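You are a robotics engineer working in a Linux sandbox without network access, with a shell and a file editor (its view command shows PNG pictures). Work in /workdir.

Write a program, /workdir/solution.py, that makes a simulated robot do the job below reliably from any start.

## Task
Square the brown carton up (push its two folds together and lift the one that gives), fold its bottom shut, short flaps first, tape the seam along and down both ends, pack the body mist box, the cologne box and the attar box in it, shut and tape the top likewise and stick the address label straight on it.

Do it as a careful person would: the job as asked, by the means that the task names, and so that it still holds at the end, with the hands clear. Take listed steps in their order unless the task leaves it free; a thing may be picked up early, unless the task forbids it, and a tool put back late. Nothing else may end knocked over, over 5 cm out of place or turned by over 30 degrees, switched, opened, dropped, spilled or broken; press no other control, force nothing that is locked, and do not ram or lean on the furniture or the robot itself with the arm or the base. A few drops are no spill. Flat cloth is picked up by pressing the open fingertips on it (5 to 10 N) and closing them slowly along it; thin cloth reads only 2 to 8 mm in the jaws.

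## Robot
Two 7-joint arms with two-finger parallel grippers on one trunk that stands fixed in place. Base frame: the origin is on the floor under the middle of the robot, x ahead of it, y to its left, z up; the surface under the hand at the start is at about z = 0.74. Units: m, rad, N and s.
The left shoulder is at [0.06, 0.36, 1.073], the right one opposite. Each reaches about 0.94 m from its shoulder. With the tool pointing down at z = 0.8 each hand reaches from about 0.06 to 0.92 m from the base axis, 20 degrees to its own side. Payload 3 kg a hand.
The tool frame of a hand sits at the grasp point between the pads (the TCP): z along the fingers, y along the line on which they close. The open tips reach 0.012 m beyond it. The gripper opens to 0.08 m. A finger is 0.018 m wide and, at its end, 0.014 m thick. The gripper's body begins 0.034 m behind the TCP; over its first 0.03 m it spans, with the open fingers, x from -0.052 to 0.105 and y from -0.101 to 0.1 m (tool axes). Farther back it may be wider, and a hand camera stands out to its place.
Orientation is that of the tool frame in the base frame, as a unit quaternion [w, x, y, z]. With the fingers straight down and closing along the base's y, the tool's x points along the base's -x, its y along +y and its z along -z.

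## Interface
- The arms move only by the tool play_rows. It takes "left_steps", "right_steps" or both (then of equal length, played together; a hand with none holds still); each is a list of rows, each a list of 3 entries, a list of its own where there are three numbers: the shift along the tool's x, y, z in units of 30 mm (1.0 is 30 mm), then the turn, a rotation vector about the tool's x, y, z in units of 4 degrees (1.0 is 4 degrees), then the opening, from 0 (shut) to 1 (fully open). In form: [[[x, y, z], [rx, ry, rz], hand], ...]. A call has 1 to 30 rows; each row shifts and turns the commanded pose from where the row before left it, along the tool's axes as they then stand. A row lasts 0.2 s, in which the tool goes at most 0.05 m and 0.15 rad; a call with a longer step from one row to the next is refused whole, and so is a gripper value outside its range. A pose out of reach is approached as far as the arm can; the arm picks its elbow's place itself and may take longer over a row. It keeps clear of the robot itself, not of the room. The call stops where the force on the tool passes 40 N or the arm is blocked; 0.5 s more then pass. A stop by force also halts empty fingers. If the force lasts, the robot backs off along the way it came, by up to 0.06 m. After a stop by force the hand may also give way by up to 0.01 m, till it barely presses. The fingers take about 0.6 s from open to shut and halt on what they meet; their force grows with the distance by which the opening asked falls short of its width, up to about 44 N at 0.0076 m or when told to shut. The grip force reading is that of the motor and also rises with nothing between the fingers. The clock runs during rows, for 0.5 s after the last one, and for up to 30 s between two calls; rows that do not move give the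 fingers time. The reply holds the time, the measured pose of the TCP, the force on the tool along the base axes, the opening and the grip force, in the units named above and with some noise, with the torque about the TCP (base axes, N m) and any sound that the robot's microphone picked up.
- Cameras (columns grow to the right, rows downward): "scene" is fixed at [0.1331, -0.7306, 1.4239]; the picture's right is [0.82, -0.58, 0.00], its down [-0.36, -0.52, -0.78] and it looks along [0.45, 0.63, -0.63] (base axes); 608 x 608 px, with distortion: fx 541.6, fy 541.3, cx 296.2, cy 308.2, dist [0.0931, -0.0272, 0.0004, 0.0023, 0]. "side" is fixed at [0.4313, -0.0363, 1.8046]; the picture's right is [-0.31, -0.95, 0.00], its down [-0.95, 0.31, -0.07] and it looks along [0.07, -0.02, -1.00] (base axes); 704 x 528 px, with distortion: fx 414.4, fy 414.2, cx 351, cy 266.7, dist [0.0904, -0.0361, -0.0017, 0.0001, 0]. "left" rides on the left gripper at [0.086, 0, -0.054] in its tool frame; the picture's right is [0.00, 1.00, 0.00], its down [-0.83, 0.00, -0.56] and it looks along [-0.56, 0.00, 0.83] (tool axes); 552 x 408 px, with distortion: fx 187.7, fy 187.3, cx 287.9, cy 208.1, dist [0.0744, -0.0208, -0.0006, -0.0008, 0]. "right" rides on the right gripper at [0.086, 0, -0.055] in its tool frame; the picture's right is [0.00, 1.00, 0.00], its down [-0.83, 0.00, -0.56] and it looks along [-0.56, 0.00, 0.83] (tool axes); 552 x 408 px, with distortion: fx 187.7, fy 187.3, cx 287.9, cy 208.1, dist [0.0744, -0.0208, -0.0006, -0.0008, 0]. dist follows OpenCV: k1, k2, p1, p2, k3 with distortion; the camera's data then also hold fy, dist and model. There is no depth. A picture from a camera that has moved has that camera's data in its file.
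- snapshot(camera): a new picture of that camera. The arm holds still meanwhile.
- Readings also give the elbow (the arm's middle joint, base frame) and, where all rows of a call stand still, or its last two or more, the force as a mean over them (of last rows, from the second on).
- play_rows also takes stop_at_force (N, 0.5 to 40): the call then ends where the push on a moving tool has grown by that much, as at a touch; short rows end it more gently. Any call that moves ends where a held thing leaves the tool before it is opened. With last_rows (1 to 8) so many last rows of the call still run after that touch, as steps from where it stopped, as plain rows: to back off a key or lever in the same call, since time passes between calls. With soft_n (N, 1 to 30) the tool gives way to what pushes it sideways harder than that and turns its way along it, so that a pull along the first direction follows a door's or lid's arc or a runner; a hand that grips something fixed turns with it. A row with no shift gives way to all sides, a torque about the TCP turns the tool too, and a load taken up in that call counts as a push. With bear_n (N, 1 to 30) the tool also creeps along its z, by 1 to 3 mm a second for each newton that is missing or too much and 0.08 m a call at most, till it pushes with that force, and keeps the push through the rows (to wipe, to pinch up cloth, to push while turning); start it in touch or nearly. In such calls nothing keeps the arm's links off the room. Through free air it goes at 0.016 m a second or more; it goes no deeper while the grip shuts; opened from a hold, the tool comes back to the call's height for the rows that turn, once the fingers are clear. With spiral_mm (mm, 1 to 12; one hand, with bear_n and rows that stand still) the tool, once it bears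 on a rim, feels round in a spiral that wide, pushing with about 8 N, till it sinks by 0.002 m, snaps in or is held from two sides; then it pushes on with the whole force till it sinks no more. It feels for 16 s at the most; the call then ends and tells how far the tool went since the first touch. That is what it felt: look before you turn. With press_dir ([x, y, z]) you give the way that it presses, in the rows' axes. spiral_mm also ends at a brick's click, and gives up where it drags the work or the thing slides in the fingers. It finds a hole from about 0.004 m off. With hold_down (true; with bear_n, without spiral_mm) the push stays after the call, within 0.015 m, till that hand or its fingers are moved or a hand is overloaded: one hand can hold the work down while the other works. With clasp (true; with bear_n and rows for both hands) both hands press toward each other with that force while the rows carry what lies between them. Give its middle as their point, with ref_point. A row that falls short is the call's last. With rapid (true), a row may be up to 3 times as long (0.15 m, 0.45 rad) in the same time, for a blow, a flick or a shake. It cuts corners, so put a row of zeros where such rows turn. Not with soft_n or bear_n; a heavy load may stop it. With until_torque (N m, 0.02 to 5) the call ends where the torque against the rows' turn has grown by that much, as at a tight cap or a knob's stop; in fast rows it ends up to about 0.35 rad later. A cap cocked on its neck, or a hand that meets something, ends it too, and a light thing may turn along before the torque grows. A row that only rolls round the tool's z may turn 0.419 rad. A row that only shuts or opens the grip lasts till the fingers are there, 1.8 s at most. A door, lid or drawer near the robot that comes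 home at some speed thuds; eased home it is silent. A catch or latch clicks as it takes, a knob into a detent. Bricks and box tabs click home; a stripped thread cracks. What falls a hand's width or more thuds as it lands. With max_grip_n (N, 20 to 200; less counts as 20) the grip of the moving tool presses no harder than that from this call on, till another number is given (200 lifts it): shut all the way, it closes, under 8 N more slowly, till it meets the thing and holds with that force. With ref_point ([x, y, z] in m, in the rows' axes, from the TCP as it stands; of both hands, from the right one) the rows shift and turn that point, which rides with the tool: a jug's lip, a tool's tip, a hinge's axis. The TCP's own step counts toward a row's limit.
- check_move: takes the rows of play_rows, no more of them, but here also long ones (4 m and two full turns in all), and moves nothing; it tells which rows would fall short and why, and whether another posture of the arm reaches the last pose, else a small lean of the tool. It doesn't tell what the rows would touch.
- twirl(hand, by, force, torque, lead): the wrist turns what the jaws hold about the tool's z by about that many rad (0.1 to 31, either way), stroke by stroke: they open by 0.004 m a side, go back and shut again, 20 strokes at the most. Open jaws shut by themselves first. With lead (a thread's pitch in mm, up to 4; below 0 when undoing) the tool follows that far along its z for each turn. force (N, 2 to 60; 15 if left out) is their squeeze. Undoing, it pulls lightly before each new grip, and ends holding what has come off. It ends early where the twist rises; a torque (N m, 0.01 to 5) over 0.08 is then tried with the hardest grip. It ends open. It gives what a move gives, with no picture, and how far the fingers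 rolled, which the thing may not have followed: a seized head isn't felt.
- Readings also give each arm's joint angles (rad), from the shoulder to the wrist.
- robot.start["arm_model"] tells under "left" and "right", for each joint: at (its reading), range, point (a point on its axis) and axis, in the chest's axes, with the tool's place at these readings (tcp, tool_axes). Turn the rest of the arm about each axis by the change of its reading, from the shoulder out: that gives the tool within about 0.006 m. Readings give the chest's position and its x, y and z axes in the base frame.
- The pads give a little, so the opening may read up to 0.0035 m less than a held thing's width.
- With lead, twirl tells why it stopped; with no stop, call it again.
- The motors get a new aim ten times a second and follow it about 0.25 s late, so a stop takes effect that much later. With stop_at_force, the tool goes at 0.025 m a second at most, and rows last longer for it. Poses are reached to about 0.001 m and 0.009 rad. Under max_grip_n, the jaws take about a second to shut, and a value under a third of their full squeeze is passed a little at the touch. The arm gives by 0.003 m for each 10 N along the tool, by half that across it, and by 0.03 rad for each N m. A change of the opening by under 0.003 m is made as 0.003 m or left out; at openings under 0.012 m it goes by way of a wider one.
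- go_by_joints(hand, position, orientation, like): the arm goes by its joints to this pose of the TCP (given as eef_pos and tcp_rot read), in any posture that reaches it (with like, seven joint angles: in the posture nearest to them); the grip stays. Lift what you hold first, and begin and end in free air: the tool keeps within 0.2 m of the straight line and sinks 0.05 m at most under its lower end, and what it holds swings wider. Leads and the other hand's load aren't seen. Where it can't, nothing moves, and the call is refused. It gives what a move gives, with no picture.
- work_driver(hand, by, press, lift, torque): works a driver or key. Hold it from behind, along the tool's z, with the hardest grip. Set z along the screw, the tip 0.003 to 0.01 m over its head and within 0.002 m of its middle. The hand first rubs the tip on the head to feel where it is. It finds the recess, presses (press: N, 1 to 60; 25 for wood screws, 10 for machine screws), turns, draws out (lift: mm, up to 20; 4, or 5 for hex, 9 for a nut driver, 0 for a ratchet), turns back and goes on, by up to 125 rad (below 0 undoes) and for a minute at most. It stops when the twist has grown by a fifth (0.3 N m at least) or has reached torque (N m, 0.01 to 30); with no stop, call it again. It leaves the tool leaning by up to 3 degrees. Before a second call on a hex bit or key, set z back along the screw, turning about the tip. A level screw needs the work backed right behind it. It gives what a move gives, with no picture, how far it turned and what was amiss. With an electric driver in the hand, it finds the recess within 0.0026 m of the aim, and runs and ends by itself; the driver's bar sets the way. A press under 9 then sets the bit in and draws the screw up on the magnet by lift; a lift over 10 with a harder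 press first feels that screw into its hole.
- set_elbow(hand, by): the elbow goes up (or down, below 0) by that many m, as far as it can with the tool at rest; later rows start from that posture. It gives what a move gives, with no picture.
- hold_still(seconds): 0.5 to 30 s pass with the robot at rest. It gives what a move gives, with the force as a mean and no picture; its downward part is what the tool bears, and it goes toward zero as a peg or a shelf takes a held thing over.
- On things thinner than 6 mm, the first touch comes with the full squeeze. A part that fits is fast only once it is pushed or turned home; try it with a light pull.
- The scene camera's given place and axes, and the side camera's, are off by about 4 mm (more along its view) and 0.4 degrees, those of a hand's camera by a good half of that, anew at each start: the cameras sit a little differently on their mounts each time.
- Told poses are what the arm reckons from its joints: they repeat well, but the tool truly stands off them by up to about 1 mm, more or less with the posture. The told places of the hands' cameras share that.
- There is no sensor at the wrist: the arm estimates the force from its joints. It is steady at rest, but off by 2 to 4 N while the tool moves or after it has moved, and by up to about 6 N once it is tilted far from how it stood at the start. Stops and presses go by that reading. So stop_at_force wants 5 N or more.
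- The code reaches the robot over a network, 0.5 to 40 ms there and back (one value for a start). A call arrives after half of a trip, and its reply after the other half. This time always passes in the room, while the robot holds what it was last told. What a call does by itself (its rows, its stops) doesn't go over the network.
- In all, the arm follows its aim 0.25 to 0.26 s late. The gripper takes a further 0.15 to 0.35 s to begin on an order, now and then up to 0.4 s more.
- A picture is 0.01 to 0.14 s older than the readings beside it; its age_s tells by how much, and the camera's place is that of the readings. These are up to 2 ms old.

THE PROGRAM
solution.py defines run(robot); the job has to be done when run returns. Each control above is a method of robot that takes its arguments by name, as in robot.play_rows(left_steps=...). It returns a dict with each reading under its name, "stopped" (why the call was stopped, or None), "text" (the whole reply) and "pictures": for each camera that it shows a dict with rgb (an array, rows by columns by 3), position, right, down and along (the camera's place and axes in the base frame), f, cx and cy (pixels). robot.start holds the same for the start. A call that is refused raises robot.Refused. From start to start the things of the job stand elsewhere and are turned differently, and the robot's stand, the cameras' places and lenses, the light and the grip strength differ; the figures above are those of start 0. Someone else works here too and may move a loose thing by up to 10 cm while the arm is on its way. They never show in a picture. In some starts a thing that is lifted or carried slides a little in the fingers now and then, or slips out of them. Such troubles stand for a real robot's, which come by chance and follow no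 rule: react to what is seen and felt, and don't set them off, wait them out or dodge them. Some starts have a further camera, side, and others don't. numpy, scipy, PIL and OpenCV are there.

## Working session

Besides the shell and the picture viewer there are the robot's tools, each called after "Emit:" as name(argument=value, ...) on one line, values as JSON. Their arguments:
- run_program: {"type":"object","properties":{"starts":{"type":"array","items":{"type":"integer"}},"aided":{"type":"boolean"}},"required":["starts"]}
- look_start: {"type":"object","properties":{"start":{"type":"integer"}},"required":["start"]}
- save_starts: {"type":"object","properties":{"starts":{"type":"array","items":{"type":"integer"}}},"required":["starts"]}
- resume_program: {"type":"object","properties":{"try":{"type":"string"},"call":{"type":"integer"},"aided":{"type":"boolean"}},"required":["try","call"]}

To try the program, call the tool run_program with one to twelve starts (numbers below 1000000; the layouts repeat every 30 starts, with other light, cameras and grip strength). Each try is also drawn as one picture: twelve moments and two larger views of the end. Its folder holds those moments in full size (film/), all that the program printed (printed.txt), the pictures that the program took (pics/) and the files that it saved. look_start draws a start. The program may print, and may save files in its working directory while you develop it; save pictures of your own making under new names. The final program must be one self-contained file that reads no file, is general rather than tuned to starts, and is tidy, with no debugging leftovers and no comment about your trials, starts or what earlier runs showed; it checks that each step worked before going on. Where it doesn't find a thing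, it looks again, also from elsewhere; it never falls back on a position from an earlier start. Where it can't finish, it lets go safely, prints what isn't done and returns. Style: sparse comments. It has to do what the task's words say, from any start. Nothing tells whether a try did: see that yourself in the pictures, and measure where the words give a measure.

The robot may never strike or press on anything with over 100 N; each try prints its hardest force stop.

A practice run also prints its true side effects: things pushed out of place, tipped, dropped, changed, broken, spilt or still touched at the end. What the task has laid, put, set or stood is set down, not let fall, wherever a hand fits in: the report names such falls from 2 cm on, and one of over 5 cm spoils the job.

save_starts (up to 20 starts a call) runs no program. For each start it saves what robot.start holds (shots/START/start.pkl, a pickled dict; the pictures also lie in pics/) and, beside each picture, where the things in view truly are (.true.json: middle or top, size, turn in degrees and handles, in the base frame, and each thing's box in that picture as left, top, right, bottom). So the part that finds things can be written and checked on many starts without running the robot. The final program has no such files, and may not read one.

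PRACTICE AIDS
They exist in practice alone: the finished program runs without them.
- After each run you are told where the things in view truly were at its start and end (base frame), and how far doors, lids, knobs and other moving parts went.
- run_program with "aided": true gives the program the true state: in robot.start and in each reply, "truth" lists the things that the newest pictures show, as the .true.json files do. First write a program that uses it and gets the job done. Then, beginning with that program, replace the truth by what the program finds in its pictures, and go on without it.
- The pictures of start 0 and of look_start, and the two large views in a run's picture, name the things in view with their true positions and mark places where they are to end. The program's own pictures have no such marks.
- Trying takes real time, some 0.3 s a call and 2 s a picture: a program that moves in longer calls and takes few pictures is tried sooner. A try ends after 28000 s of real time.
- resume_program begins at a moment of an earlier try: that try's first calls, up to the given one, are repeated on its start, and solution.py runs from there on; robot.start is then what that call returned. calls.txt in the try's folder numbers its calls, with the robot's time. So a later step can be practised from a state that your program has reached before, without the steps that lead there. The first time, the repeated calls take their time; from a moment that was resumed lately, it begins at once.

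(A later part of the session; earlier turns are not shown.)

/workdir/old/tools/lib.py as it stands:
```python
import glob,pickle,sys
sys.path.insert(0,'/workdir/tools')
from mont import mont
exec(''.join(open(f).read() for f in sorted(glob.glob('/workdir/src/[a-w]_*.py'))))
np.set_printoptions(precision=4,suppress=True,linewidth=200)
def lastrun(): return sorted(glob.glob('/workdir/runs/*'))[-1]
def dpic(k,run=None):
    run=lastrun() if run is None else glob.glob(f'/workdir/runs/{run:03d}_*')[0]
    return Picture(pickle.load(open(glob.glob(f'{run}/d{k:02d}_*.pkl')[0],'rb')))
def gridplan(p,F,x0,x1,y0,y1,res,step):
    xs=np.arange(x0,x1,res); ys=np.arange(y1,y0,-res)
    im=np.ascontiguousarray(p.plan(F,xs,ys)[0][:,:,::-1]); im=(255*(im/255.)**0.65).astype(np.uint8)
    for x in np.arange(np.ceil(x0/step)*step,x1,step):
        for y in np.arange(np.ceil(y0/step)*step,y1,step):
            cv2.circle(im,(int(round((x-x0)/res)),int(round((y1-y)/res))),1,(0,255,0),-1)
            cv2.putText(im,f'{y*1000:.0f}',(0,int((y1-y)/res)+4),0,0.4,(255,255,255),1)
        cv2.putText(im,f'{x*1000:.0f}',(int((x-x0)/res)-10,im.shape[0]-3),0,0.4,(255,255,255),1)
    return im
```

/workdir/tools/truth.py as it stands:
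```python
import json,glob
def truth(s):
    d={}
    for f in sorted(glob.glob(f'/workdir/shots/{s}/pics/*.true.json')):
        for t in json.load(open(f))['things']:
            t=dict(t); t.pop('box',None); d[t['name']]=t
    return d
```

```bash
cd /workdir; TR='lay_label:752|take_label:73[1-5]' EV=3 OMP_NUM_THREADS=1 python3 tools/dry.py 27 | cut -c1-200 | head -50
```

```text
11.take_label:731<stick_label 0 r [0.6  0.03 0.95] [ 0.23  0.51  0.46  1.72 -0.27  0.97  1.28]
11.take_label:731<stick_label 1 r [0.6  0.03 0.96] [ 0.23  0.5   0.46  1.72 -0.26  0.98  1.27]
11.take_label:731<stick_label 0 r [0.59 0.02 0.96] [ 0.15  0.43  0.49  1.87 -0.2   0.78  1.22]
11.take_label:731<stick_label 3 r [ 0.58 -0.    0.96] [-0.16  0.35  0.75  2.21  0.15  0.23  0.86]
11.take_label:731<stick_label 6 r [ 0.57 -0.03  0.96] [-0.69  0.74  1.29  2.42  0.28 -0.26  0.42]
11.take_label:731<stick_label 0 r [ 0.57 -0.03  0.93] [-0.64  0.81  1.22  2.41  0.26 -0.31  0.39]
11.take_label:731<stick_label 3 r [ 0.57 -0.03  0.85] [-0.53  1.03  1.07  2.35  0.17 -0.43  0.3 ]
11.take_label:731<stick_label 6 r [ 0.57 -0.03  0.82] [-0.5   1.12  1.02  2.31  0.12 -0.46  0.26]
11.take_label:732<stick_label 0 r [ 0.57 -0.02  0.82] [-0.48  1.12  1.01  2.29  0.13 -0.46  0.26]
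11.take_label:732<stick_label 3 r [ 0.58 -0.    0.82] [-0.42  1.13  1.    2.23  0.16 -0.44  0.27]
11.take_label:732<stick_label 6 r [0.59 0.02 0.82] [-0.35  1.13  0.99  2.16  0.18 -0.43  0.28]
11.take_label:732<stick_label 7 r [0.59 0.02 0.82] [-0.35  1.13  0.99  2.16  0.18 -0.43  0.28]
11.take_label:733<stick_label 0 r [0.59 0.02 0.82] [-0.35  1.13  0.99  2.16  0.18 -0.43  0.28]
11.take_label:733<stick_label 3 r [0.59 0.02 0.82] [-0.36  1.12  0.99  2.17  0.19 -0.42  0.28]
11.take_label:733<stick_label 6 r [0.59 0.02 0.82] [-0.36  1.11  0.99  2.17  0.19 -0.42  0.28]
11.take_label:733<stick_label 7 r [0.59 0.02 0.82] [-0.36  1.11  0.99  2.17  0.19 -0.42  0.28]
11.take_label:735<stick_label 0 r [0.59 0.02 0.82] [-0.36  1.11  1.    2.17  0.19 -0.42  0.29]
11.take_label:735<stick_label 3 r [0.59 0.02 0.84] [-0.37  1.07  1.01  2.19  0.21 -0.41  0.3 ]
11.take_label:735<stick_label 6 r [0.59 0.02 0.85] [-0.38  1.03  1.03  2.21  0.22 -0.4   0.31]
11.take_label:735<stick_label 9 r [0.59 0.02 0.87] [-0.4   0.98  1.05  2.23  0.24 -0.38  0.32]
11.take_label:735<stick_label 12 r [0.59 0.01 0.89] [-0.42  0.94  1.08  2.25  0.26 -0.36  0.34]
11.take_label:735<stick_label 15 r [0.59 0.01 0.9 ] [-0.44  0.89  1.1   2.27  0.28 -0.34  0.36]
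11.take_label:735<stick_label 17 r [0.59 0.01 0.92] [-0.46  0.86  1.12  2.28  0.3  -0.32  0.37]
11.lay_label:752<stick_label 0 r [0.59 0.01 0.94] [-0.48  0.8   1.16  2.28  0.32 -0.29  0.39]
11.lay_label:752<stick_label 1 r [0.59 0.01 0.96] [-0.51  0.74  1.19  2.29  0.34 -0.25  0.42]
11.lay_label:752<stick_label 0 r [0.56 0.02 0.96] [-0.59  0.8   1.26  2.33  0.27 -0.19  0.37]
11.lay_label:752<stick_label 3 r [0.49 0.05 0.96] [-0.71  1.09  1.38  2.41  0.1  -0.04  0.18]
11.lay_label:752<stick_label 5 r [0.44 0.08 0.96] [-0.73  1.31  1.39  2.45 -0.01  0.04  0.02]
11.lay_label:752<stick_label 0 r [0.44 0.08 0.93] [ 0.31  0.31  0.32  2.29  1.76  0.98 -1.02]
11.lay_label:752<stick_label 3 r [0.44 0.08 0.9 ] [ 0.32  0.4   0.31  2.27  1.78  0.98 -1.1 ]
== 27 near 0.27 t=874 calls=437 pics=65 jumps=27 cpu=31 b(0.46,-0.02,-149)0.8 e(0.45,-0.01,-123)1.0 p(0.49,0.10,-144)1.0 t(0.46,0.14,-171)1.0 t(0.48,0.10,-84)1.0
  11.lay_label:752<stick_label r.JUMP=-71
```

```bash
cd /workdir; cp -r src bak/src_085; cat src/[a-w]_*.py > solution.py; python3 -c "import ast;ast.parse(open('solution.py').read())"; wc solution.py; awk 'length>120' solution.py | wc -l
```

```text
  2058  12246 102955 solution.py
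0
```

Emit:
run_program(starts=[140,141,142,143,144,145,146,147,148,149])

```text
start 140: the program ran to its end; ended at 972 s after 531 calls; force stops 0; side effects: none; picture: runs/085_start140/film.png
truly, at the start (base frame, m): brown carton middle [0.4, -0.184, 0.742], turned -87.0 degrees; body mist box middle [0.384, 0.006, 0.758], turned 175.0 degrees; brown carton inside top [0.355, -0.187, 0.813], turned -87.0 degrees; cologne box middle [0.557, 0.024, 0.758], turned -87.0 degrees; attar box middle [0.533, 0.162, 0.758], turned -67.0 degrees; address label middle [0.658, -0.17, 0.815], turned -99.0 degrees; brown carton back top flap middle [0.493, -0.319, 0.751], turned to 0.0 degrees (shut 90.0, open 0.0); brown carton right top flap middle [0.491, -0.35, 0.744], turned to -0.0 degrees (shut 90.0, open 0.0); brown carton back wall middle [0.407, -0.324, 0.751], turned to 178.0 degrees (shut 90.0, open 0.0); brown carton right wall middle [0.409, -0.354, 0.744], turned to 2.0 degrees (shut 90.0, open 0.0); brown carton front top flap middle [0.486, -0.18, 0.742], turned to 0.0 degrees (shut 90.0, open 0.0); brown carton left top flap middle [0.48, -0.15, 0.748], turned to 0.0 degrees (shut 90.0, open 0.0); label feeder middle [0.701, -0.177, 0.777], turned -99.0 degrees; brown carton left wall middle [0.398, -0.154, 0.748], turned to 2.0 degrees (shut 90.0, open 0.0); brown carton back bottom flap middle [0.321, -0.328, 0.751], turned to 0.0 degrees (shut 90.0, open 0.0); brown carton right bottom flap middle [0.326, -0.358, 0.744], turned to -0.0 degrees (shut 90.0, open 0.0)
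truly, at the end (base frame, m): brown carton middle [0.511, 0.028, 0.792], turned -176.0 degrees; body mist box middle [0.451, 0.103, 0.765], turned 3.0 degrees; cologne box middle [0.562, 0.106, 0.765], turned 11.0 degrees; attar box middle [0.503, 0.11, 0.761], turned -176.0 degrees; address label middle [0.51, 0.067, 0.845], turned -87.0 degrees; brown carton back top flap middle [0.503, 0.136, 0.843], turned to 90.3 degrees (shut 90.0, open 0.0); brown carton back wall middle [0.5, 0.172, 0.792], turned to 90.1 degrees (shut 90.0, open 0.0); brown carton right top flap middle [0.44, 0.095, 0.839], turned to 90.0 degrees (shut 90.0, open 0.0); brown carton left top flap middle [0.571, 0.105, 0.839], turned to 90.0 degrees (shut 90.0, open 0.0); brown carton front top flap middle [0.508, 0.064, 0.843], turned to 90.3 degrees (shut 90.0, open 0.0); brown carton right wall middle [0.404, 0.093, 0.792], turned to 89.9 degrees (shut 90.0, open 0.0); brown carton left wall middle [0.607, 0.108, 0.792], turned to 89.9 degrees (shut 90.0, open 0.0); brown carton back bottom flap middle [0.503, 0.136, 0.742], turned to 90.0 degrees (shut 90.0, open 0.0); label feeder middle [0.701, -0.177, 0.777], turned -99.0 degrees; brown carton left bottom flap middle [0.571, 0.105, 0.745], turned to 89.7 degrees (shut 90.0, open 0.0); brown carton front bottom flap middle [0.508, 0.064, 0.742], turned to 90.0 degrees (shut 90.0, open 0.0)
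truly, parts that move: brown carton back top flap turns from 90 (shut) to 0 (open) degrees: 0 at the start, -79.4 to 90.3 on the way, 90.3 at the end; brown carton right top flap turns from 90 (shut) to 0 (open) degrees: -0 at the start, -98.6 to 140.8 on the way, 90 at the end; brown carton back wall turns from 90 (shut) to 0 (open) degrees: 178 at the start, 45 to 178 on the way, 90.1 at the end; brown carton right wall turns from 90 (shut) to 0 (open) degrees: 2 at the start, 2 to 135 on the way, 89.9 at the end; brown carton front top flap turns from 90 (shut) to 0 (open) degrees: 0 at the start, -78.3 to 90.4 on the way, 90.3 at the end; brown carton left top flap turns from 90 (shut) to 0 (open) degrees: 0 at the start, -96.1 to 140.7 on the way, 90 at the end; brown carton left wall turns from 90 (shut) to 0 (open) degrees: 2 at the start, 2 to 135 on the way, 89.9 at the end; brown carton back bottom flap turns from 90 (shut) to 0 (open) degrees: 0 at the start, -0.4 to 90.4 on the way, 90 at the end

start 141: the program ran to its end; ended at 995 s after 542 calls; force stops 0; side effects: cologne box was let fall 2 cm into its place; picture: runs/085_start141/film.png
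truly, at the start (base frame, m): brown carton middle [0.454, -0.159, 0.742], turned -51.0 degrees; body mist box middle [0.533, 0.206, 0.758], turned 75.0 degrees; brown carton inside top [0.419, -0.187, 0.813], turned -51.0 degrees; cologne box middle [0.546, 0.051, 0.758], turned -66.0 degrees; attar box middle [0.409, 0.199, 0.758], turned 153.0 degrees; address label middle [0.674, 0.081, 0.815], turned -53.0 degrees; label feeder middle [0.708, 0.107, 0.777], turned -53.0 degrees; brown carton back wall middle [0.542, -0.267, 0.751], turned to 178.0 degrees (shut 90.0, open 0.0); brown carton back top flap middle [0.609, -0.213, 0.751], turned to 0.0 degrees (shut 90.0, open 0.0); brown carton back bottom flap middle [0.475, -0.322, 0.751], turned to 0.0 degrees (shut 90.0, open 0.0); brown carton front top flap middle [0.521, -0.104, 0.742], turned to 0.0 degrees (shut 90.0, open 0.0); red tape gun middle [0.618, -0.534, 0.769], turned 32.0 degrees; brown carton left wall middle [0.435, -0.135, 0.748], turned to 2.0 degrees (shut 90.0, open 0.0); brown carton left top flap middle [0.499, -0.083, 0.748], turned to 0.0 degrees (shut 90.0, open 0.0); brown carton front bottom flap middle [0.387, -0.213, 0.742], turned to 0.0 degrees (shut 90.0, open 0.0); brown carton left bottom flap middle [0.371, -0.187, 0.748], turned to 0.0 degrees (shut 90.0, open 0.0)
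truly, at the end (base frame, m): brown carton middle [0.448, 0.12, 0.792], turned -173.0 degrees; body mist box middle [0.385, 0.194, 0.765], turned 5.0 degrees; brown carton inside top [0.439, 0.191, 0.748], turned -173.0 degrees; cologne box middle [0.496, 0.203, 0.765], turned -168.0 degrees; attar box middle [0.438, 0.203, 0.761], turned -173.0 degrees; address label middle [0.442, 0.162, 0.845], turned -83.0 degrees; brown carton back top flap middle [0.435, 0.227, 0.843], turned to 90.3 degrees (shut 90.0, open 0.0); brown carton left top flap middle [0.505, 0.199, 0.839], turned to 89.9 degrees (shut 90.0, open 0.0); brown carton front top flap middle [0.444, 0.155, 0.843], turned to 90.3 degrees (shut 90.0, open 0.0); brown carton right top flap middle [0.374, 0.183, 0.839], turned to 89.9 degrees (shut 90.0, open 0.0); brown carton back wall middle [0.431, 0.262, 0.792], turned to 90.1 degrees (shut 90.0, open 0.0); brown carton left wall middle [0.54, 0.204, 0.792], turned to 89.9 degrees (shut 90.0, open 0.0); brown carton right wall middle [0.338, 0.179, 0.792], turned to 89.9 degrees (shut 90.0, open 0.0); brown carton back bottom flap middle [0.435, 0.227, 0.742], turned to 90.0 degrees (shut 90.0, open 0.0); brown carton left bottom flap middle [0.505, 0.199, 0.745], turned to 89.7 degrees (shut 90.0, open 0.0); brown carton front bottom flap middle [0.444, 0.155, 0.742], turned to 90.0 degrees (shut 90.0, open 0.0)
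truly, parts that move: brown carton back wall turns from 90 (shut) to 0 (open) degrees: 178 at the start, 45 to 178 on the way, 90.1 at the end; brown carton back top flap turns from 90 (shut) to 0 (open) degrees: 0 at the start, -78.1 to 90.3 on the way, 90.3 at the end; brown carton back bottom flap turns from 90 (shut) to 0 (open) degrees: 0 at the start, 0 to 90.4 on the way, 90 at the end; brown carton front top flap turns from 90 (shut) to 0 (open) degrees: 0 at the start, -80.1 to 90.4 on the way, 90.3 at the end; brown carton left wall turns from 90 (shut) to 0 (open) degrees: 2 at the start, 2 to 135 on the way, 89.9 at the end; brown carton left top flap turns from 90 (shut) to 0 (open) degrees: 0 at the start, -98.3 to 140.7 on the way, 89.9 at the end; brown carton front bottom flap turns from 90 (shut) to 0 (open) degrees: 0 at the start, 0 to 90.4 on the way, 90 at the end; brown carton left bottom flap turns from 90 (shut) to 0 (open) degrees: 0 at the start, 0 to 153.7 on the way, 89.7 at the end

start 142: the program ran to its end; ended at 964 s after 535 calls; force stops 0; side effects: cologne box was let fall 2 cm into its place; attar box was let fall 2 cm into its place; picture: runs/085_start142/film.png
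truly, at the start (base frame, m): brown carton middle [0.403, -0.099, 0.742], turned -78.0 degrees; body mist box middle [0.445, 0.163, 0.758], turned -51.0 degrees; brown carton inside top [0.359, -0.109, 0.813], turned -78.0 degrees; cologne box middle [0.591, 0.179, 0.758], turned -90.0 degrees; attar box middle [0.311, 0.082, 0.758], turned -91.0 degrees; address label middle [0.635, 0.027, 0.815], turned -81.0 degrees; brown carton back top flap middle [0.516, -0.219, 0.751], turned to 0.0 degrees (shut 90.0, open 0.0); brown carton front top flap middle [0.487, -0.082, 0.742], turned to 0.0 degrees (shut 90.0, open 0.0); brown carton left top flap middle [0.477, -0.053, 0.748], turned to 0.0 degrees (shut 90.0, open 0.0); brown carton right top flap middle [0.518, -0.249, 0.744], turned to -0.0 degrees (shut 90.0, open 0.0); brown carton back wall middle [0.431, -0.236, 0.751], turned to 178.0 degrees (shut 90.0, open 0.0); brown carton left wall middle [0.397, -0.07, 0.748], turned to 2.0 degrees (shut 90.0, open 0.0); brown carton right wall middle [0.438, -0.266, 0.744], turned to 2.0 degrees (shut 90.0, open 0.0); label feeder middle [0.678, 0.034, 0.777], turned -81.0 degrees; brown carton back bottom flap middle [0.347, -0.254, 0.751], turned to 0.0 degrees (shut 90.0, open 0.0); brown carton front bottom flap middle [0.318, -0.117, 0.742], turned to 0.0 degrees (shut 90.0, open 0.0)
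truly, at the end (base frame, m): brown carton middle [0.458, 0.08, 0.792], turned -168.0 degrees; body mist box middle [0.386, 0.146, 0.765], turned -169.0 degrees; brown carton inside top [0.443, 0.15, 0.748], turned -168.0 degrees; cologne box middle [0.495, 0.164, 0.765], turned -162.0 degrees; attar box middle [0.437, 0.161, 0.761], turned -168.0 degrees; address label middle [0.451, 0.118, 0.845], turned -79.0 degrees; brown carton back top flap middle [0.435, 0.185, 0.843], turned to 90.3 degrees (shut 90.0, open 0.0); brown carton left top flap middle [0.508, 0.164, 0.839], turned to 90.0 degrees (shut 90.0, open 0.0); brown carton back wall middle [0.428, 0.22, 0.792], turned to 90.1 degrees (shut 90.0, open 0.0); brown carton front top flap middle [0.451, 0.115, 0.843], turned to 90.3 degrees (shut 90.0, open 0.0); brown carton right top flap middle [0.379, 0.136, 0.839], turned to 90.0 degrees (shut 90.0, open 0.0); brown carton left wall middle [0.543, 0.172, 0.792], turned to 89.9 degrees (shut 90.0, open 0.0); red tape gun middle [0.546, -0.477, 0.769], turned 1.0 degrees; brown carton back bottom flap middle [0.435, 0.185, 0.742], turned to 90.0 degrees (shut 90.0, open 0.0); brown carton right wall middle [0.344, 0.129, 0.792], turned to 89.9 degrees (shut 90.0, open 0.0); brown carton left bottom flap middle [0.508, 0.164, 0.745], turned to 89.7 degrees (shut 90.0, open 0.0)
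truly, parts that move: brown carton back top flap turns from 90 (shut) to 0 (open) degrees: 0 at the start, -77.7 to 90.3 on the way, 90.3 at the end; brown carton front top flap turns from 90 (shut) to 0 (open) degrees: 0 at the start, -79.6 to 90.4 on the way, 90.3 at the end; brown carton left top flap turns from 90 (shut) to 0 (open) degrees: 0 at the start, -97.7 to 140.8 on the way, 90 at the end; brown carton right top flap turns from 90 (shut) to 0 (open) degrees: -0 at the start, -97.3 to 140.6 on the way, 90 at the end; brown carton back wall turns from 90 (shut) to 0 (open) degrees: 178 at the start, 45 to 178 on the way, 90.1 at the end; brown carton left wall turns from 90 (shut) to 0 (open) degrees: 2 at the start, 2 to 135 on the way, 89.9 at the end; brown carton right wall turns from 90 (shut) to 0 (open) degrees: 2 at the start, 2 to 135 on the way, 89.9 at the end; brown carton back bottom flap turns from 90 (shut) to 0 (open) degrees: 0 at the start, -1.5 to 90.3 on the way, 90 at the end

start 143: the program ran to its end; ended at 1263 s after 706 calls; force stops 0; side effects: body mist box was let fall 2 cm into its place; picture: runs/085_start143/film.png
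truly, at the start (base frame, m): brown carton middle [0.419, -0.173, 0.742], turned -60.0 degrees; body mist box middle [0.336, 0.109, 0.758], turned 32.0 degrees; brown carton inside top [0.38, -0.195, 0.813], turned -60.0 degrees; cologne box middle [0.5, 0.031, 0.758], turned -38.0 degrees; attar box middle [0.44, 0.257, 0.758], turned -176.0 degrees; address label middle [0.634, 0.026, 0.815], turned -61.0 degrees; label feeder middle [0.672, 0.046, 0.777], turned -61.0 degrees; brown carton back wall middle [0.488, -0.294, 0.751], turned to 178.0 degrees (shut 90.0, open 0.0); brown carton back top flap middle [0.563, -0.251, 0.751], turned to 0.0 degrees (shut 90.0, open 0.0); brown carton left wall middle [0.404, -0.147, 0.748], turned to 2.0 degrees (shut 90.0, open 0.0); brown carton back bottom flap middle [0.414, -0.337, 0.751], turned to 0.0 degrees (shut 90.0, open 0.0); brown carton front top flap middle [0.494, -0.13, 0.742], turned to 0.0 degrees (shut 90.0, open 0.0); brown carton left top flap middle [0.475, -0.106, 0.748], turned to 0.0 degrees (shut 90.0, open 0.0); brown carton front bottom flap middle [0.344, -0.216, 0.742], turned to 0.0 degrees (shut 90.0, open 0.0); brown carton left bottom flap middle [0.332, -0.188, 0.748], turned to 0.0 degrees (shut 90.0, open 0.0); carton leaflet middle [0.826, -0.306, 0.873], turned -86.0 degrees
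truly, at the end (base frame, m): brown carton middle [0.455, 0.078, 0.792], turned -168.0 degrees; body mist box middle [0.387, 0.143, 0.765], turned -170.0 degrees; brown carton inside top [0.44, 0.148, 0.748], turned -168.0 degrees; cologne box middle [0.496, 0.16, 0.765], turned 17.0 degrees; attar box middle [0.437, 0.158, 0.761], turned -170.0 degrees; address label middle [0.451, 0.116, 0.845], turned -79.0 degrees; brown carton back top flap middle [0.433, 0.184, 0.843], turned to 90.3 degrees (shut 90.0, open 0.0); brown carton left top flap middle [0.505, 0.162, 0.839], turned to 90.0 degrees (shut 90.0, open 0.0); brown carton back wall middle [0.426, 0.219, 0.792], turned to 90.1 degrees (shut 90.0, open 0.0); brown carton front top flap middle [0.448, 0.113, 0.843], turned to 90.3 degrees (shut 90.0, open 0.0); brown carton right top flap middle [0.376, 0.135, 0.839], turned to 90.0 degrees (shut 90.0, open 0.0); brown carton left wall middle [0.54, 0.169, 0.792], turned to 89.9 degrees (shut 90.0, open 0.0); brown carton back bottom flap middle [0.433, 0.184, 0.742], turned to 90.0 degrees (shut 90.0, open 0.0); brown carton left bottom flap middle [0.505, 0.162, 0.745], turned to 89.7 degrees (shut 90.0, open 0.0); brown carton right wall middle [0.341, 0.128, 0.792], turned to 89.9 degrees (shut 90.0, open 0.0); red tape gun middle [0.461, -0.575, 0.769], turned -4.0 degrees
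truly, parts that move: brown carton back wall turns from 90 (shut) to 0 (open) degrees: 178 at the start, 45 to 178 on the way, 90.1 at the end; brown carton back top flap turns from 90 (shut) to 0 (open) degrees: 0 at the start, -80.1 to 90.3 on the way, 90.3 at the end; brown carton left wall turns from 90 (shut) to 0 (open) degrees: 2 at the start, 2 to 135 on the way, 89.9 at the end; brown carton back bottom flap turns from 90 (shut) to 0 (open) degrees: 0 at the start, -1.4 to 90.4 on the way, 90 at the end; brown carton front top flap turns from 90 (shut) to 0 (open) degrees: 0 at the start, -78.4 to 90.4 on the way, 90.3 at the end; brown carton left top flap turns from 90 (shut) to 0 (open) degrees: 0 at the start, -97.5 to 140.6 on the way, 90 at the end; brown carton front bottom flap turns from 90 (shut) to 0 (open) degrees: 0 at the start, -1.4 to 90.3 on the way, 90 at the end; brown carton left bottom flap turns from 90 (shut) to 0 (open) degrees: 0 at the start, 0 to 152.6 on the way, 89.7 at the end

start 144: the program ran to its end; ended at 967 s after 537 calls; force stops 0; side effects: body mist box was let fall 2 cm into its place; cologne box was let fall 2 cm into its place; picture: runs/085_start144/film.png
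truly, at the start (base frame, m): brown carton middle [0.431, -0.185, 0.742], turned -104.0 degrees; body mist box middle [0.354, 0.035, 0.758], turned -152.0 degrees; brown carton inside top [0.388, -0.174, 0.813], turned -104.0 degrees; cologne box middle [0.569, 0.084, 0.758], turned 153.0 degrees; attar box middle [0.359, 0.159, 0.758], turned 115.0 degrees; address label middle [0.606, -0.088, 0.815], turned -70.0 degrees; brown carton back top flap middle [0.481, -0.341, 0.751], turned to 0.0 degrees (shut 90.0, open 0.0); brown carton front top flap middle [0.515, -0.206, 0.742], turned to 0.0 degrees (shut 90.0, open 0.0); brown carton right top flap middle [0.47, -0.37, 0.744], turned to -0.0 degrees (shut 90.0, open 0.0); brown carton left top flap middle [0.519, -0.175, 0.748], turned to 0.0 degrees (shut 90.0, open 0.0); brown carton back wall middle [0.397, -0.32, 0.751], turned to 178.0 degrees (shut 90.0, open 0.0); brown carton right wall middle [0.39, -0.35, 0.744], turned to 2.0 degrees (shut 90.0, open 0.0); brown carton left wall middle [0.439, -0.155, 0.748], turned to 2.0 degrees (shut 90.0, open 0.0); label feeder middle [0.646, -0.074, 0.777], turned -70.0 degrees; brown carton back bottom flap middle [0.313, -0.299, 0.751], turned to 0.0 degrees (shut 90.0, open 0.0); carton leaflet middle [0.87, -0.301, 0.873], turned -100.0 degrees
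truly, at the end (base frame, m): brown carton middle [0.457, 0.079, 0.792], turned -168.0 degrees; body mist box middle [0.388, 0.148, 0.765], turned 12.0 degrees; brown carton inside top [0.442, 0.149, 0.748], turned -168.0 degrees; cologne box middle [0.495, 0.167, 0.765], turned -163.0 degrees; attar box middle [0.438, 0.163, 0.761], turned 12.0 degrees; address label middle [0.45, 0.116, 0.845], turned -78.0 degrees; brown carton back top flap middle [0.435, 0.184, 0.843], turned to 90.3 degrees (shut 90.0, open 0.0); brown carton left top flap middle [0.507, 0.163, 0.839], turned to 90.0 degrees (shut 90.0, open 0.0); brown carton back wall middle [0.427, 0.219, 0.792], turned to 90.0 degrees (shut 90.0, open 0.0); brown carton front top flap middle [0.449, 0.113, 0.843], turned to 90.3 degrees (shut 90.0, open 0.0); brown carton right top flap middle [0.377, 0.135, 0.839], turned to 90.0 degrees (shut 90.0, open 0.0); brown carton left wall middle [0.542, 0.17, 0.792], turned to 90.0 degrees (shut 90.0, open 0.0); brown carton back bottom flap middle [0.435, 0.184, 0.742], turned to 90.0 degrees (shut 90.0, open 0.0); brown carton right wall middle [0.342, 0.128, 0.792], turned to 90.0 degrees (shut 90.0, open 0.0); brown carton left bottom flap middle [0.507, 0.163, 0.745], turned to 89.7 degrees (shut 90.0, open 0.0); brown carton front bottom flap middle [0.449, 0.113, 0.742], turned to 90.0 degrees (shut 90.0, open 0.0)
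truly, parts that move: brown carton back top flap turns from 90 (shut) to 0 (open) degrees: 0 at the start, -80.2 to 90.4 on the way, 90.3 at the end; brown carton front top flap turns from 90 (shut) to 0 (open) degrees: 0 at the start, -78.1 to 90.4 on the way, 90.3 at the end; brown carton right top flap turns from 90 (shut) to 0 (open) degrees: -0 at the start, -97.8 to 140.6 on the way, 90 at the end; brown carton left top flap turns from 90 (shut) to 0 (open) degrees: 0 at the start, -97.7 to 140.8 on the way, 90 at the end; brown carton back wall turns from 90 (shut) to 0 (open) degrees: 178 at the start, 45 to 178 on the way, 90 at the end; brown carton right wall turns from 90 (shut) to 0 (open) degrees: 2 at the start, 2 to 135 on the way, 90 at the end; brown carton left wall turns from 90 (shut) to 0 (open) degrees: 2 at the start, 2 to 135 on the way, 90 at the end; brown carton back bottom flap turns from 90 (shut) to 0 (open) degrees: 0 at the start, 0 to 90.4 on the way, 90 at the end

start 145: the program ran to its end; ended at 1082 s after 603 calls; force stops 0; side effects: cologne box was let fall 2 cm into its place; picture: runs/085_start145/film.png
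truly, at the start (base frame, m): brown carton middle [0.454, -0.103, 0.742], turned -66.0 degrees; body mist box middle [0.377, 0.074, 0.758], turned -92.0 degrees; brown carton inside top [0.414, -0.122, 0.813], turned -66.0 degrees; cologne box middle [0.371, 0.17, 0.758], turned 127.0 degrees; attar box middle [0.496, 0.188, 0.758], turned -136.0 degrees; address label middle [0.635, 0.029, 0.815], turned -50.0 degrees; brown carton back wall middle [0.512, -0.231, 0.751], turned to 178.0 degrees (shut 90.0, open 0.0); brown carton back bottom flap middle [0.434, -0.266, 0.751], turned to 0.0 degrees (shut 90.0, open 0.0); brown carton right wall middle [0.525, -0.258, 0.744], turned to 2.0 degrees (shut 90.0, open 0.0); brown carton right bottom flap middle [0.45, -0.292, 0.744], turned to -0.0 degrees (shut 90.0, open 0.0); brown carton back top flap middle [0.591, -0.195, 0.751], turned to 0.0 degrees (shut 90.0, open 0.0); brown carton front bottom flap middle [0.376, -0.139, 0.742], turned to 0.0 degrees (shut 90.0, open 0.0); brown carton left wall middle [0.442, -0.076, 0.748], turned to 2.0 degrees (shut 90.0, open 0.0); brown carton left bottom flap middle [0.367, -0.11, 0.748], turned to 0.0 degrees (shut 90.0, open 0.0); brown carton front top flap middle [0.533, -0.067, 0.742], turned to 0.0 degrees (shut 90.0, open 0.0); brown carton left top flap middle [0.517, -0.042, 0.748], turned to 0.0 degrees (shut 90.0, open 0.0)
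truly, at the end (base frame, m): brown carton middle [0.458, 0.078, 0.792], turned -168.0 degrees; body mist box middle [0.389, 0.141, 0.765], turned 10.0 degrees; brown carton inside top [0.443, 0.149, 0.748], turned -168.0 degrees; cologne box middle [0.496, 0.162, 0.765], turned 16.0 degrees; attar box middle [0.44, 0.155, 0.761], turned -170.0 degrees; address label middle [0.453, 0.115, 0.845], turned -78.0 degrees; brown carton back top flap middle [0.435, 0.184, 0.843], turned to 90.3 degrees (shut 90.0, open 0.0); brown carton left top flap middle [0.508, 0.163, 0.839], turned to 89.9 degrees (shut 90.0, open 0.0); brown carton back wall middle [0.428, 0.219, 0.792], turned to 90.1 degrees (shut 90.0, open 0.0); brown carton front top flap middle [0.451, 0.113, 0.843], turned to 90.3 degrees (shut 90.0, open 0.0); brown carton right top flap middle [0.378, 0.134, 0.839], turned to 89.9 degrees (shut 90.0, open 0.0); brown carton left wall middle [0.542, 0.171, 0.792], turned to 89.9 degrees (shut 90.0, open 0.0); brown carton back bottom flap middle [0.435, 0.184, 0.742], turned to 90.0 degrees (shut 90.0, open 0.0); brown carton left bottom flap middle [0.508, 0.163, 0.745], turned to 89.7 degrees (shut 90.0, open 0.0); brown carton right wall middle [0.344, 0.127, 0.792], turned to 89.9 degrees (shut 90.0, open 0.0); red tape gun middle [0.584, -0.562, 0.769], turned 11.0 degrees
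truly, parts that move: brown carton back wall turns from 90 (shut) to 0 (open) degrees: 178 at the start, 45 to 178 on the way, 90.1 at the end; brown carton back bottom flap turns from 90 (shut) to 0 (open) degrees: 0 at the start, -1.5 to 90.3 on the way, 90 at the end; brown carton right wall turns from 90 (shut) to 0 (open) degrees: 2 at the start, 2 to 135 on the way, 89.9 at the end; brown carton right bottom flap turns from 90 (shut) to 0 (open) degrees: -0 at the start, -0 to 157.3 on the way, 89.7 at the end; brown carton back top flap turns from 90 (shut) to 0 (open) degrees: 0 at the start, -79.4 to 90.3 on the way, 90.3 at the end; brown carton front bottom flap turns from 90 (shut) to 0 (open) degrees: 0 at the start, -1.5 to 90.3 on the way, 90 at the end; brown carton left wall turns from 90 (shut) to 0 (open) degrees: 2 at the start, 2 to 135 on the way, 89.9 at the end; brown carton left bottom flap turns from 90 (shut) to 0 (open) degrees: 0 at the start, 0 to 151.4 on the way, 89.7 at the end

start 146: the program ran to its end; ended at 1100 s after 619 calls; force stops 0; side effects: none; picture: runs/085_start146/film.png
truly, at the start (base frame, m): brown carton middle [0.655, -0.212, 0.742], turned -102.0 degrees; body mist box middle [0.61, 0.053, 0.758], turned -56.0 degrees; brown carton inside top [0.612, -0.203, 0.813], turned -102.0 degrees; cologne box middle [0.767, 0.071, 0.758], turned -84.0 degrees; attar box middle [0.665, 0.176, 0.758], turned -170.0 degrees; address label middle [0.857, -0.075, 0.815], turned -80.0 degrees; brown carton back bottom flap middle [0.542, -0.331, 0.751], turned to 0.0 degrees (shut 90.0, open 0.0); brown carton back wall middle [0.626, -0.349, 0.751], turned to 178.0 degrees (shut 90.0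, open 0.0); brown carton right bottom flap middle [0.54, -0.362, 0.744], turned to -0.0 degrees (shut 90.0, open 0.0); brown carton right wall middle [0.62, -0.379, 0.744], turned to 2.0 degrees (shut 90.0, open 0.0); brown carton back top flap middle [0.711, -0.367, 0.751], turned to 0.0 degrees (shut 90.0, open 0.0); brown carton right top flap middle [0.701, -0.395, 0.744], turned to -0.0 degrees (shut 90.0, open 0.0); brown carton front bottom flap middle [0.571, -0.194, 0.742], turned to 0.0 degrees (shut 90.0, open 0.0); brown carton left bottom flap middle [0.581, -0.166, 0.748], turned to 0.0 degrees (shut 90.0, open 0.0); brown carton left wall middle [0.661, -0.183, 0.748], turned to 2.0 degrees (shut 90.0, open 0.0); brown carton front top flap middle [0.74, -0.23, 0.742], turned to 0.0 degrees (shut 90.0, open 0.0)
truly, at the end (base frame, m): brown carton middle [0.578, -0.148, 0.792], turned 160.0 degrees; body mist box middle [0.553, -0.052, 0.765], turned 158.0 degrees; brown carton inside top [0.603, -0.081, 0.748], turned 160.0 degrees; cologne box middle [0.656, -0.095, 0.765], turned 165.0 degrees; attar box middle [0.604, -0.069, 0.761], turned 159.0 degrees; address label middle [0.591, -0.11, 0.845], turned -111.0 degrees; brown carton front top flap middle [0.59, -0.115, 0.843], turned to 90.3 degrees (shut 90.0, open 0.0); brown carton right top flap middle [0.541, -0.058, 0.839], turned to 89.9 degrees (shut 90.0, open 0.0); brown carton left top flap middle [0.665, -0.104, 0.839], turned to 89.9 degrees (shut 90.0, open 0.0); brown carton back top flap middle [0.616, -0.047, 0.843], turned to 90.3 degrees (shut 90.0, open 0.0); brown carton right wall middle [0.508, -0.046, 0.792], turned to 90.0 degrees (shut 90.0, open 0.0); brown carton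 front bottom flap middle [0.59, -0.115, 0.742], turned to 90.0 degrees (shut 90.0, open 0.0); brown carton left wall middle [0.699, -0.116, 0.792], turned to 90.0 degrees (shut 90.0, open 0.0)
truly, parts that move: brown carton back bottom flap turns from 90 (shut) to 0 (open) degrees: 0 at the start, -1.3 to 90.4 on the way, 90 at the end; brown carton back wall turns from 90 (shut) to 0 (open) degrees: 178 at the start, 45 to 178 on the way, 90 at the end; brown carton right bottom flap turns from 90 (shut) to 0 (open) degrees: -0 at the start, -0 to 154.2 on the way, 89.7 at the end; brown carton right wall turns from 90 (shut) to 0 (open) degrees: 2 at the start, 2 to 135 on the way, 90 at the end; brown carton back top flap turns from 90 (shut) to 0 (open) degrees: 0 at the start, -77.6 to 90.3 on the way, 90.3 at the end; brown carton right top flap turns from 90 (shut) to 0 (open) degrees: -0 at the start, -97.6 to 139.4 on the way, 89.9 at the end; brown carton front bottom flap turns from 90 (shut) to 0 (open) degrees: 0 at the start, -1.4 to 90.3 on the way, 90 at the end; brown carton left bottom flap turns from 90 (shut) to 0 (open) degrees: 0 at the start, 0 to 151.5 on the way, 89.7 at the end

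start 147: the program ran to its end; ended at 995 s after 553 calls; force stops 0; side effects: none; picture: runs/085_start147/film.png
truly, at the start (base frame, m): body mist box middle [0.481, 0.156, 0.758], turned -20.0 degrees; brown carton inside top [0.379, -0.196, 0.813], turned -66.0 degrees; cologne box middle [0.364, 0.192, 0.758], turned -170.0 degrees; attar box middle [0.486, 0.021, 0.758], turned 97.0 degrees; address label middle [0.634, 0.032, 0.815], turned -118.0 degrees; brown carton back top flap middle [0.556, -0.269, 0.751], turned to 0.0 degrees (shut 90.0, open 0.0); brown carton back wall middle [0.478, -0.305, 0.751], turned to 178.0 degrees (shut 90.0, open 0.0); brown carton right wall middle [0.49, -0.333, 0.744], turned to 2.0 degrees (shut 90.0, open 0.0); brown carton right bottom flap middle [0.415, -0.366, 0.744], turned to -0.0 degrees (shut 90.0, open 0.0); brown carton back bottom flap middle [0.399, -0.341, 0.751], turned to 0.0 degrees (shut 90.0, open 0.0); red tape gun middle [0.572, -0.541, 0.769], turned -3.0 degrees; brown carton front top flap middle [0.498, -0.142, 0.742], turned to 0.0 degrees (shut 90.0, open 0.0); carton leaflet middle [0.869, -0.384, 0.873], turned -86.0 degrees; brown carton left top flap middle [0.482, -0.116, 0.748], turned to 0.0 degrees (shut 90.0, open 0.0); label feeder middle [0.672, 0.012, 0.777], turned -118.0 degrees; brown carton left wall middle [0.407, -0.15, 0.748], turned to 2.0 degrees (shut 90.0, open 0.0)
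truly, at the end (base frame, m): brown carton middle [0.484, 0.071, 0.792], turned -179.0 degrees; body mist box middle [0.427, 0.145, 0.765], turned -2.0 degrees; brown carton inside top [0.482, 0.143, 0.748], turned -179.0 degrees; cologne box middle [0.536, 0.145, 0.765], turned 4.0 degrees; attar box middle [0.482, 0.15, 0.761], turned -178.0 degrees; address label middle [0.484, 0.109, 0.845], turned -90.0 degrees; brown carton back top flap middle [0.482, 0.179, 0.843], turned to 90.3 degrees (shut 90.0, open 0.0); brown carton left top flap middle [0.549, 0.144, 0.839], turned to 89.9 degrees (shut 90.0, open 0.0); brown carton right top flap middle [0.416, 0.141, 0.839], turned to 89.9 degrees (shut 90.0, open 0.0); brown carton back wall middle [0.481, 0.214, 0.792], turned to 90.0 degrees (shut 90.0, open 0.0); brown carton front top flap middle [0.483, 0.106, 0.843], turned to 90.2 degrees (shut 90.0, open 0.0); brown carton left wall middle [0.584, 0.144, 0.792], turned to 90.0 degrees (shut 90.0, open 0.0); brown carton right wall middle [0.381, 0.141, 0.792], turned to 90.0 degrees (shut 90.0, open 0.0); brown carton back bottom flap middle [0.482, 0.179, 0.742], turned to 90.0 degrees (shut 90.0, open 0.0); brown carton left bottom flap middle [0.549, 0.144, 0.745], turned to 89.7 degrees (shut 90.0, open 0.0); red tape gun middle [0.585, -0.542, 0.769], turned -3.0 degrees
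truly, parts that move: brown carton back top flap turns from 90 (shut) to 0 (open) degrees: 0 at the start, -79.2 to 90.4 on the way, 90.3 at the end; brown carton back wall turns from 90 (shut) to 0 (open) degrees: 178 at the start, 45 to 178 on the way, 90 at the end; brown carton right wall turns from 90 (shut) to 0 (open) degrees: 2 at the start, 2 to 135 on the way, 90 at the end; brown carton right bottom flap turns from 90 (shut) to 0 (open) degrees: -0 at the start, -0 to 154.8 on the way, 89.7 at the end; brown carton back bottom flap turns from 90 (shut) to 0 (open) degrees: 0 at the start, -0.7 to 90.3 on the way, 90 at the end; brown carton front top flap turns from 90 (shut) to 0 (open) degrees: 0 at the start, -78.9 to 90.3 on the way, 90.2 at the end; brown carton left top flap turns from 90 (shut) to 0 (open) degrees: 0 at the start, -97.8 to 140.7 on the way, 89.9 at the end; brown carton left wall turns from 90 (shut) to 0 (open) degrees: 2 at the start, 2 to 135 on the way, 90 at the end

start 148: the program ran to its end; ended at 1001 s after 550 calls; force stops 0; side effects: none; picture: runs/085_start148/film.png
truly, at the start (base frame, m): brown carton middle [0.577, -0.218, 0.742], turned -106.0 degrees; body mist box middle [0.639, -0.031, 0.758], turned 97.0 degrees; brown carton inside top [0.534, -0.206, 0.813], turned -106.0 degrees; cologne box middle [0.586, 0.174, 0.758], turned 45.0 degrees; attar box middle [0.462, 0.038, 0.758], turned 43.0 degrees; address label middle [0.76, -0.007, 0.815], turned -102.0 degrees; brown carton back top flap middle [0.621, -0.376, 0.751], turned to 0.0 degrees (shut 90.0, open 0.0); brown carton back wall middle [0.538, -0.353, 0.751], turned to 178.0 degrees (shut 90.0, open 0.0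); brown carton front top flap middle [0.66, -0.242, 0.742], turned to 0.0 degrees (shut 90.0, open 0.0); brown carton left top flap middle [0.664, -0.212, 0.748], turned to 0.0 degrees (shut 90.0, open 0.0); brown carton left wall middle [0.585, -0.189, 0.748], turned to 2.0 degrees (shut 90.0, open 0.0); brown carton right top flap middle [0.609, -0.404, 0.744], turned to -0.0 degrees (shut 90.0, open 0.0); brown carton right wall middle [0.53, -0.382, 0.744], turned to 2.0 degrees (shut 90.0, open 0.0); brown carton back bottom flap middle [0.455, -0.329, 0.751], turned to 0.0 degrees (shut 90.0, open 0.0); brown carton left bottom flap middle [0.506, -0.166, 0.748], turned to 0.0 degrees (shut 90.0, open 0.0); brown carton front bottom flap middle [0.494, -0.194, 0.742], turned to 0.0 degrees (shut 90.0, open 0.0)
truly, at the end (base frame, m): brown carton middle [0.513, 0.03, 0.792], turned -179.0 degrees; body mist box middle [0.455, 0.107, 0.765], turned 179.0 degrees; brown carton inside top [0.512, 0.102, 0.748], turned -179.0 degrees; cologne box middle [0.565, 0.106, 0.765], turned 5.0 degrees; attar box middle [0.509, 0.116, 0.761], turned 0.0 degrees; address label middle [0.513, 0.07, 0.845], turned -89.0 degrees; brown carton back top flap middle [0.511, 0.138, 0.843], turned to 90.3 degrees (shut 90.0, open 0.0); brown carton back wall middle [0.51, 0.174, 0.792], turned to 90.1 degrees (shut 90.0, open 0.0); brown carton right top flap middle [0.445, 0.101, 0.839], turned to 90.0 degrees (shut 90.0, open 0.0); brown carton left top flap middle [0.578, 0.103, 0.839], turned to 90.0 degrees (shut 90.0, open 0.0); brown carton front top flap middle [0.512, 0.066, 0.843], turned to 90.3 degrees (shut 90.0, open 0.0); brown carton right wall middle [0.41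, 0.1, 0.792], turned to 89.9 degrees (shut 90.0, open 0.0); brown carton left wall middle [0.613, 0.104, 0.792], turned to 89.9 degrees (shut 90.0, open 0.0); brown carton back bottom flap middle [0.511, 0.138, 0.742], turned to 90.0 degrees (shut 90.0, open 0.0); brown carton left bottom flap middle [0.578, 0.103, 0.745], turned to 89.7 degrees (shut 90.0, open 0.0); brown carton front bottom flap middle [0.512, 0.066, 0.742], turned to 90.0 degrees (shut 90.0, open 0.0)
truly, parts that move: brown carton back top flap turns from 90 (shut) to 0 (open) degrees: 0 at the start, -80.1 to 90.3 on the way, 90.3 at the end; brown carton back wall turns from 90 (shut) to 0 (open) degrees: 178 at the start, 45 to 178 on the way, 90.1 at the end; brown carton front top flap turns from 90 (shut) to 0 (open) degrees: 0 at the start, -77.8 to 90.4 on the way, 90.3 at the end; brown carton left top flap turns from 90 (shut) to 0 (open) degrees: 0 at the start, -98.1 to 140.1 on the way, 90 at the end; brown carton left wall turns from 90 (shut) to 0 (open) degrees: 2 at the start, 2 to 135 on the way, 89.9 at the end; brown carton right top flap turns from 90 (shut) to 0 (open) degrees: -0 at the start, -97.7 to 140.7 on the way, 90 at the end; brown carton right wall turns from 90 (shut) to 0 (open) degrees: 2 at the start, 2 to 135 on the way, 89.9 at the end; brown carton back bottom flap turns from 90 (shut) to 0 (open) degrees: 0 at the start, -0.3 to 90.3 on the way, 90 at the end

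start 149: the program ran to its end; ended at 960 s after 535 calls; force stops 0; side effects: attar box was let fall 2 cm into its place; picture: runs/085_start149/film.png
truly, at the start (base frame, m): brown carton middle [0.495, -0.19, 0.742], turned -90.0 degrees; body mist box middle [0.433, -0.021, 0.758], turned 74.0 degrees; brown carton inside top [0.45, -0.19, 0.813], turned -90.0 degrees; cologne box middle [0.574, -0.021, 0.758], turned 149.0 degrees; attar box middle [0.436, 0.154, 0.758], turned 40.0 degrees; address label middle [0.688, -0.06, 0.815], turned -90.0 degrees; brown carton back top flap middle [0.581, -0.33, 0.751], turned to 0.0 degrees (shut 90.0, open 0.0); brown carton right top flap middle [0.577, -0.36, 0.744], turned to -0.0 degrees (shut 90.0, open 0.0); brown carton back wall middle [0.495, -0.33, 0.751], turned to 178.0 degrees (shut 90.0, open 0.0); brown carton right wall middle [0.495, -0.36, 0.744], turned to 2.0 degrees (shut 90.0, open 0.0); brown carton front top flap middle [0.581, -0.19, 0.742], turned to 0.0 degrees (shut 90.0, open 0.0); brown carton back bottom flap middle [0.409, -0.33, 0.751], turned to 0.0 degrees (shut 90.0, open 0.0); brown carton left top flap middle [0.577, -0.16, 0.748], turned to 0.0 degrees (shut 90.0, open 0.0); brown carton right bottom flap middle [0.412, -0.36, 0.744], turned to -0.0 degrees (shut 90.0, open 0.0); brown carton left wall middle [0.495, -0.16, 0.748], turned to 2.0 degrees (shut 90.0, open 0.0); red tape gun middle [0.554, -0.606, 0.769], turned 10.0 degrees
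truly, at the end (base frame, m): brown carton middle [0.531, 0.009, 0.792], turned 179.0 degrees; body mist box middle [0.478, 0.087, 0.765], turned 178.0 degrees; brown carton inside top [0.532, 0.081, 0.748], turned 179.0 degrees; cologne box middle [0.589, 0.082, 0.765], turned 5.0 degrees; attar box middle [0.531, 0.088, 0.761], turned -2.0 degrees; address label middle [0.533, 0.046, 0.845], turned -92.0 degrees; brown carton back top flap middle [0.533, 0.117, 0.843], turned to 90.3 degrees (shut 90.0, open 0.0); brown carton back wall middle [0.533, 0.153, 0.792], turned to 90.1 degrees (shut 90.0, open 0.0); brown carton right top flap middle [0.466, 0.082, 0.839], turned to 90.0 degrees (shut 90.0, open 0.0); brown carton left top flap middle [0.598, 0.08, 0.839], turned to 90.0 degrees (shut 90.0, open 0.0); brown carton front top flap middle [0.532, 0.045, 0.843], turned to 90.3 degrees (shut 90.0, open 0.0); brown carton right wall middle [0.43, 0.083, 0.792], turned to 89.9 degrees (shut 90.0, open 0.0); brown carton back bottom flap middle [0.533, 0.117, 0.742], turned to 90.0 degrees (shut 90.0, open 0.0); brown carton left wall middle [0.634, 0.079, 0.792], turned to 89.9 degrees (shut 90.0, open 0.0); red tape gun middle [0.556, -0.606, 0.769], turned 11.0 degrees; brown carton left bottom flap middle [0.598, 0.08, 0.745], turned to 89.7 degrees (shut 90.0, open 0.0)
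truly, parts that move: brown carton back top flap turns from 90 (shut) to 0 (open) degrees: 0 at the start, -79.2 to 90.3 on the way, 90.3 at the end; brown carton right top flap turns from 90 (shut) to 0 (open) degrees: -0 at the start, -97.7 to 140.7 on the way, 90 at the end; brown carton back wall turns from 90 (shut) to 0 (open) degrees: 178 at the start, 45 to 178 on the way, 90.1 at the end; brown carton right wall turns from 90 (shut) to 0 (open) degrees: 2 at the start, 2 to 135 on the way, 89.9 at the end; brown carton front top flap turns from 90 (shut) to 0 (open) degrees: 0 at the start, -78 to 90.3 on the way, 90.3 at the end; brown carton back bottom flap turns from 90 (shut) to 0 (open) degrees: 0 at the start, 0 to 90.4 on the way, 90 at the end; brown carton left top flap turns from 90 (shut) to 0 (open) degrees: 0 at the start, -96.9 to 140.7 on the way, 90 at the end; brown carton right bottom flap turns from 90 (shut) to 0 (open) degrees: -0 at the start, -0 to 156 on the way, 89.7 at the end
```

```bash
cd /workdir; for d in runs/085_*; do echo "$d: $(cat $d/printed.txt | head -3 | cut -c1-200)"; done; ls runs/085_start140 runs/085_start140/film; ls runs/085_start140/pics | tail -24 | tr '\n' ' '; python3 -c "
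from PIL import Image; import glob
for f in sorted(glob.glob('runs/085_start140/film/*.png'))[-3:]: print(f,Image.open(f).size)"
```

```text
runs/085_start140: 
runs/085_start141: 
runs/085_start142: 
runs/085_start143: 
runs/085_start144: 
runs/085_start145: 
runs/085_start146: 
runs/085_start147: 
runs/085_start148: 
runs/085_start149: 
runs/085_start140:
calls.txt
film
film.png
pics
printed.txt
solution.py

runs/085_start140/film:
00_0s.png
01_51s.png
02_87s.png
03_113s.png
04_163s.png
05_231s.png
06_322s.png
07_443s.png
08_609s.png
09_713s.png
10_834s.png
11_972s.png
452_right.json 452_right.png 455_right.json 455_right.png 462_right.json 462_right.png 512_left.json 512_left.png 519_right.json 519_right.png 524_right.json 524_right.png 528_left.json 528_left.png 529_right.json 529_right.png 533_left.json 533_left.png 538_right.json 538_right.png 552_left.json 552_left.png 583_left.json 583_left.png runs/085_start140/film/09_713s.png (640, 400)
runs/085_start140/film/10_834s.png (640, 400)
runs/085_start140/film/11_972s.png (640, 400)
```

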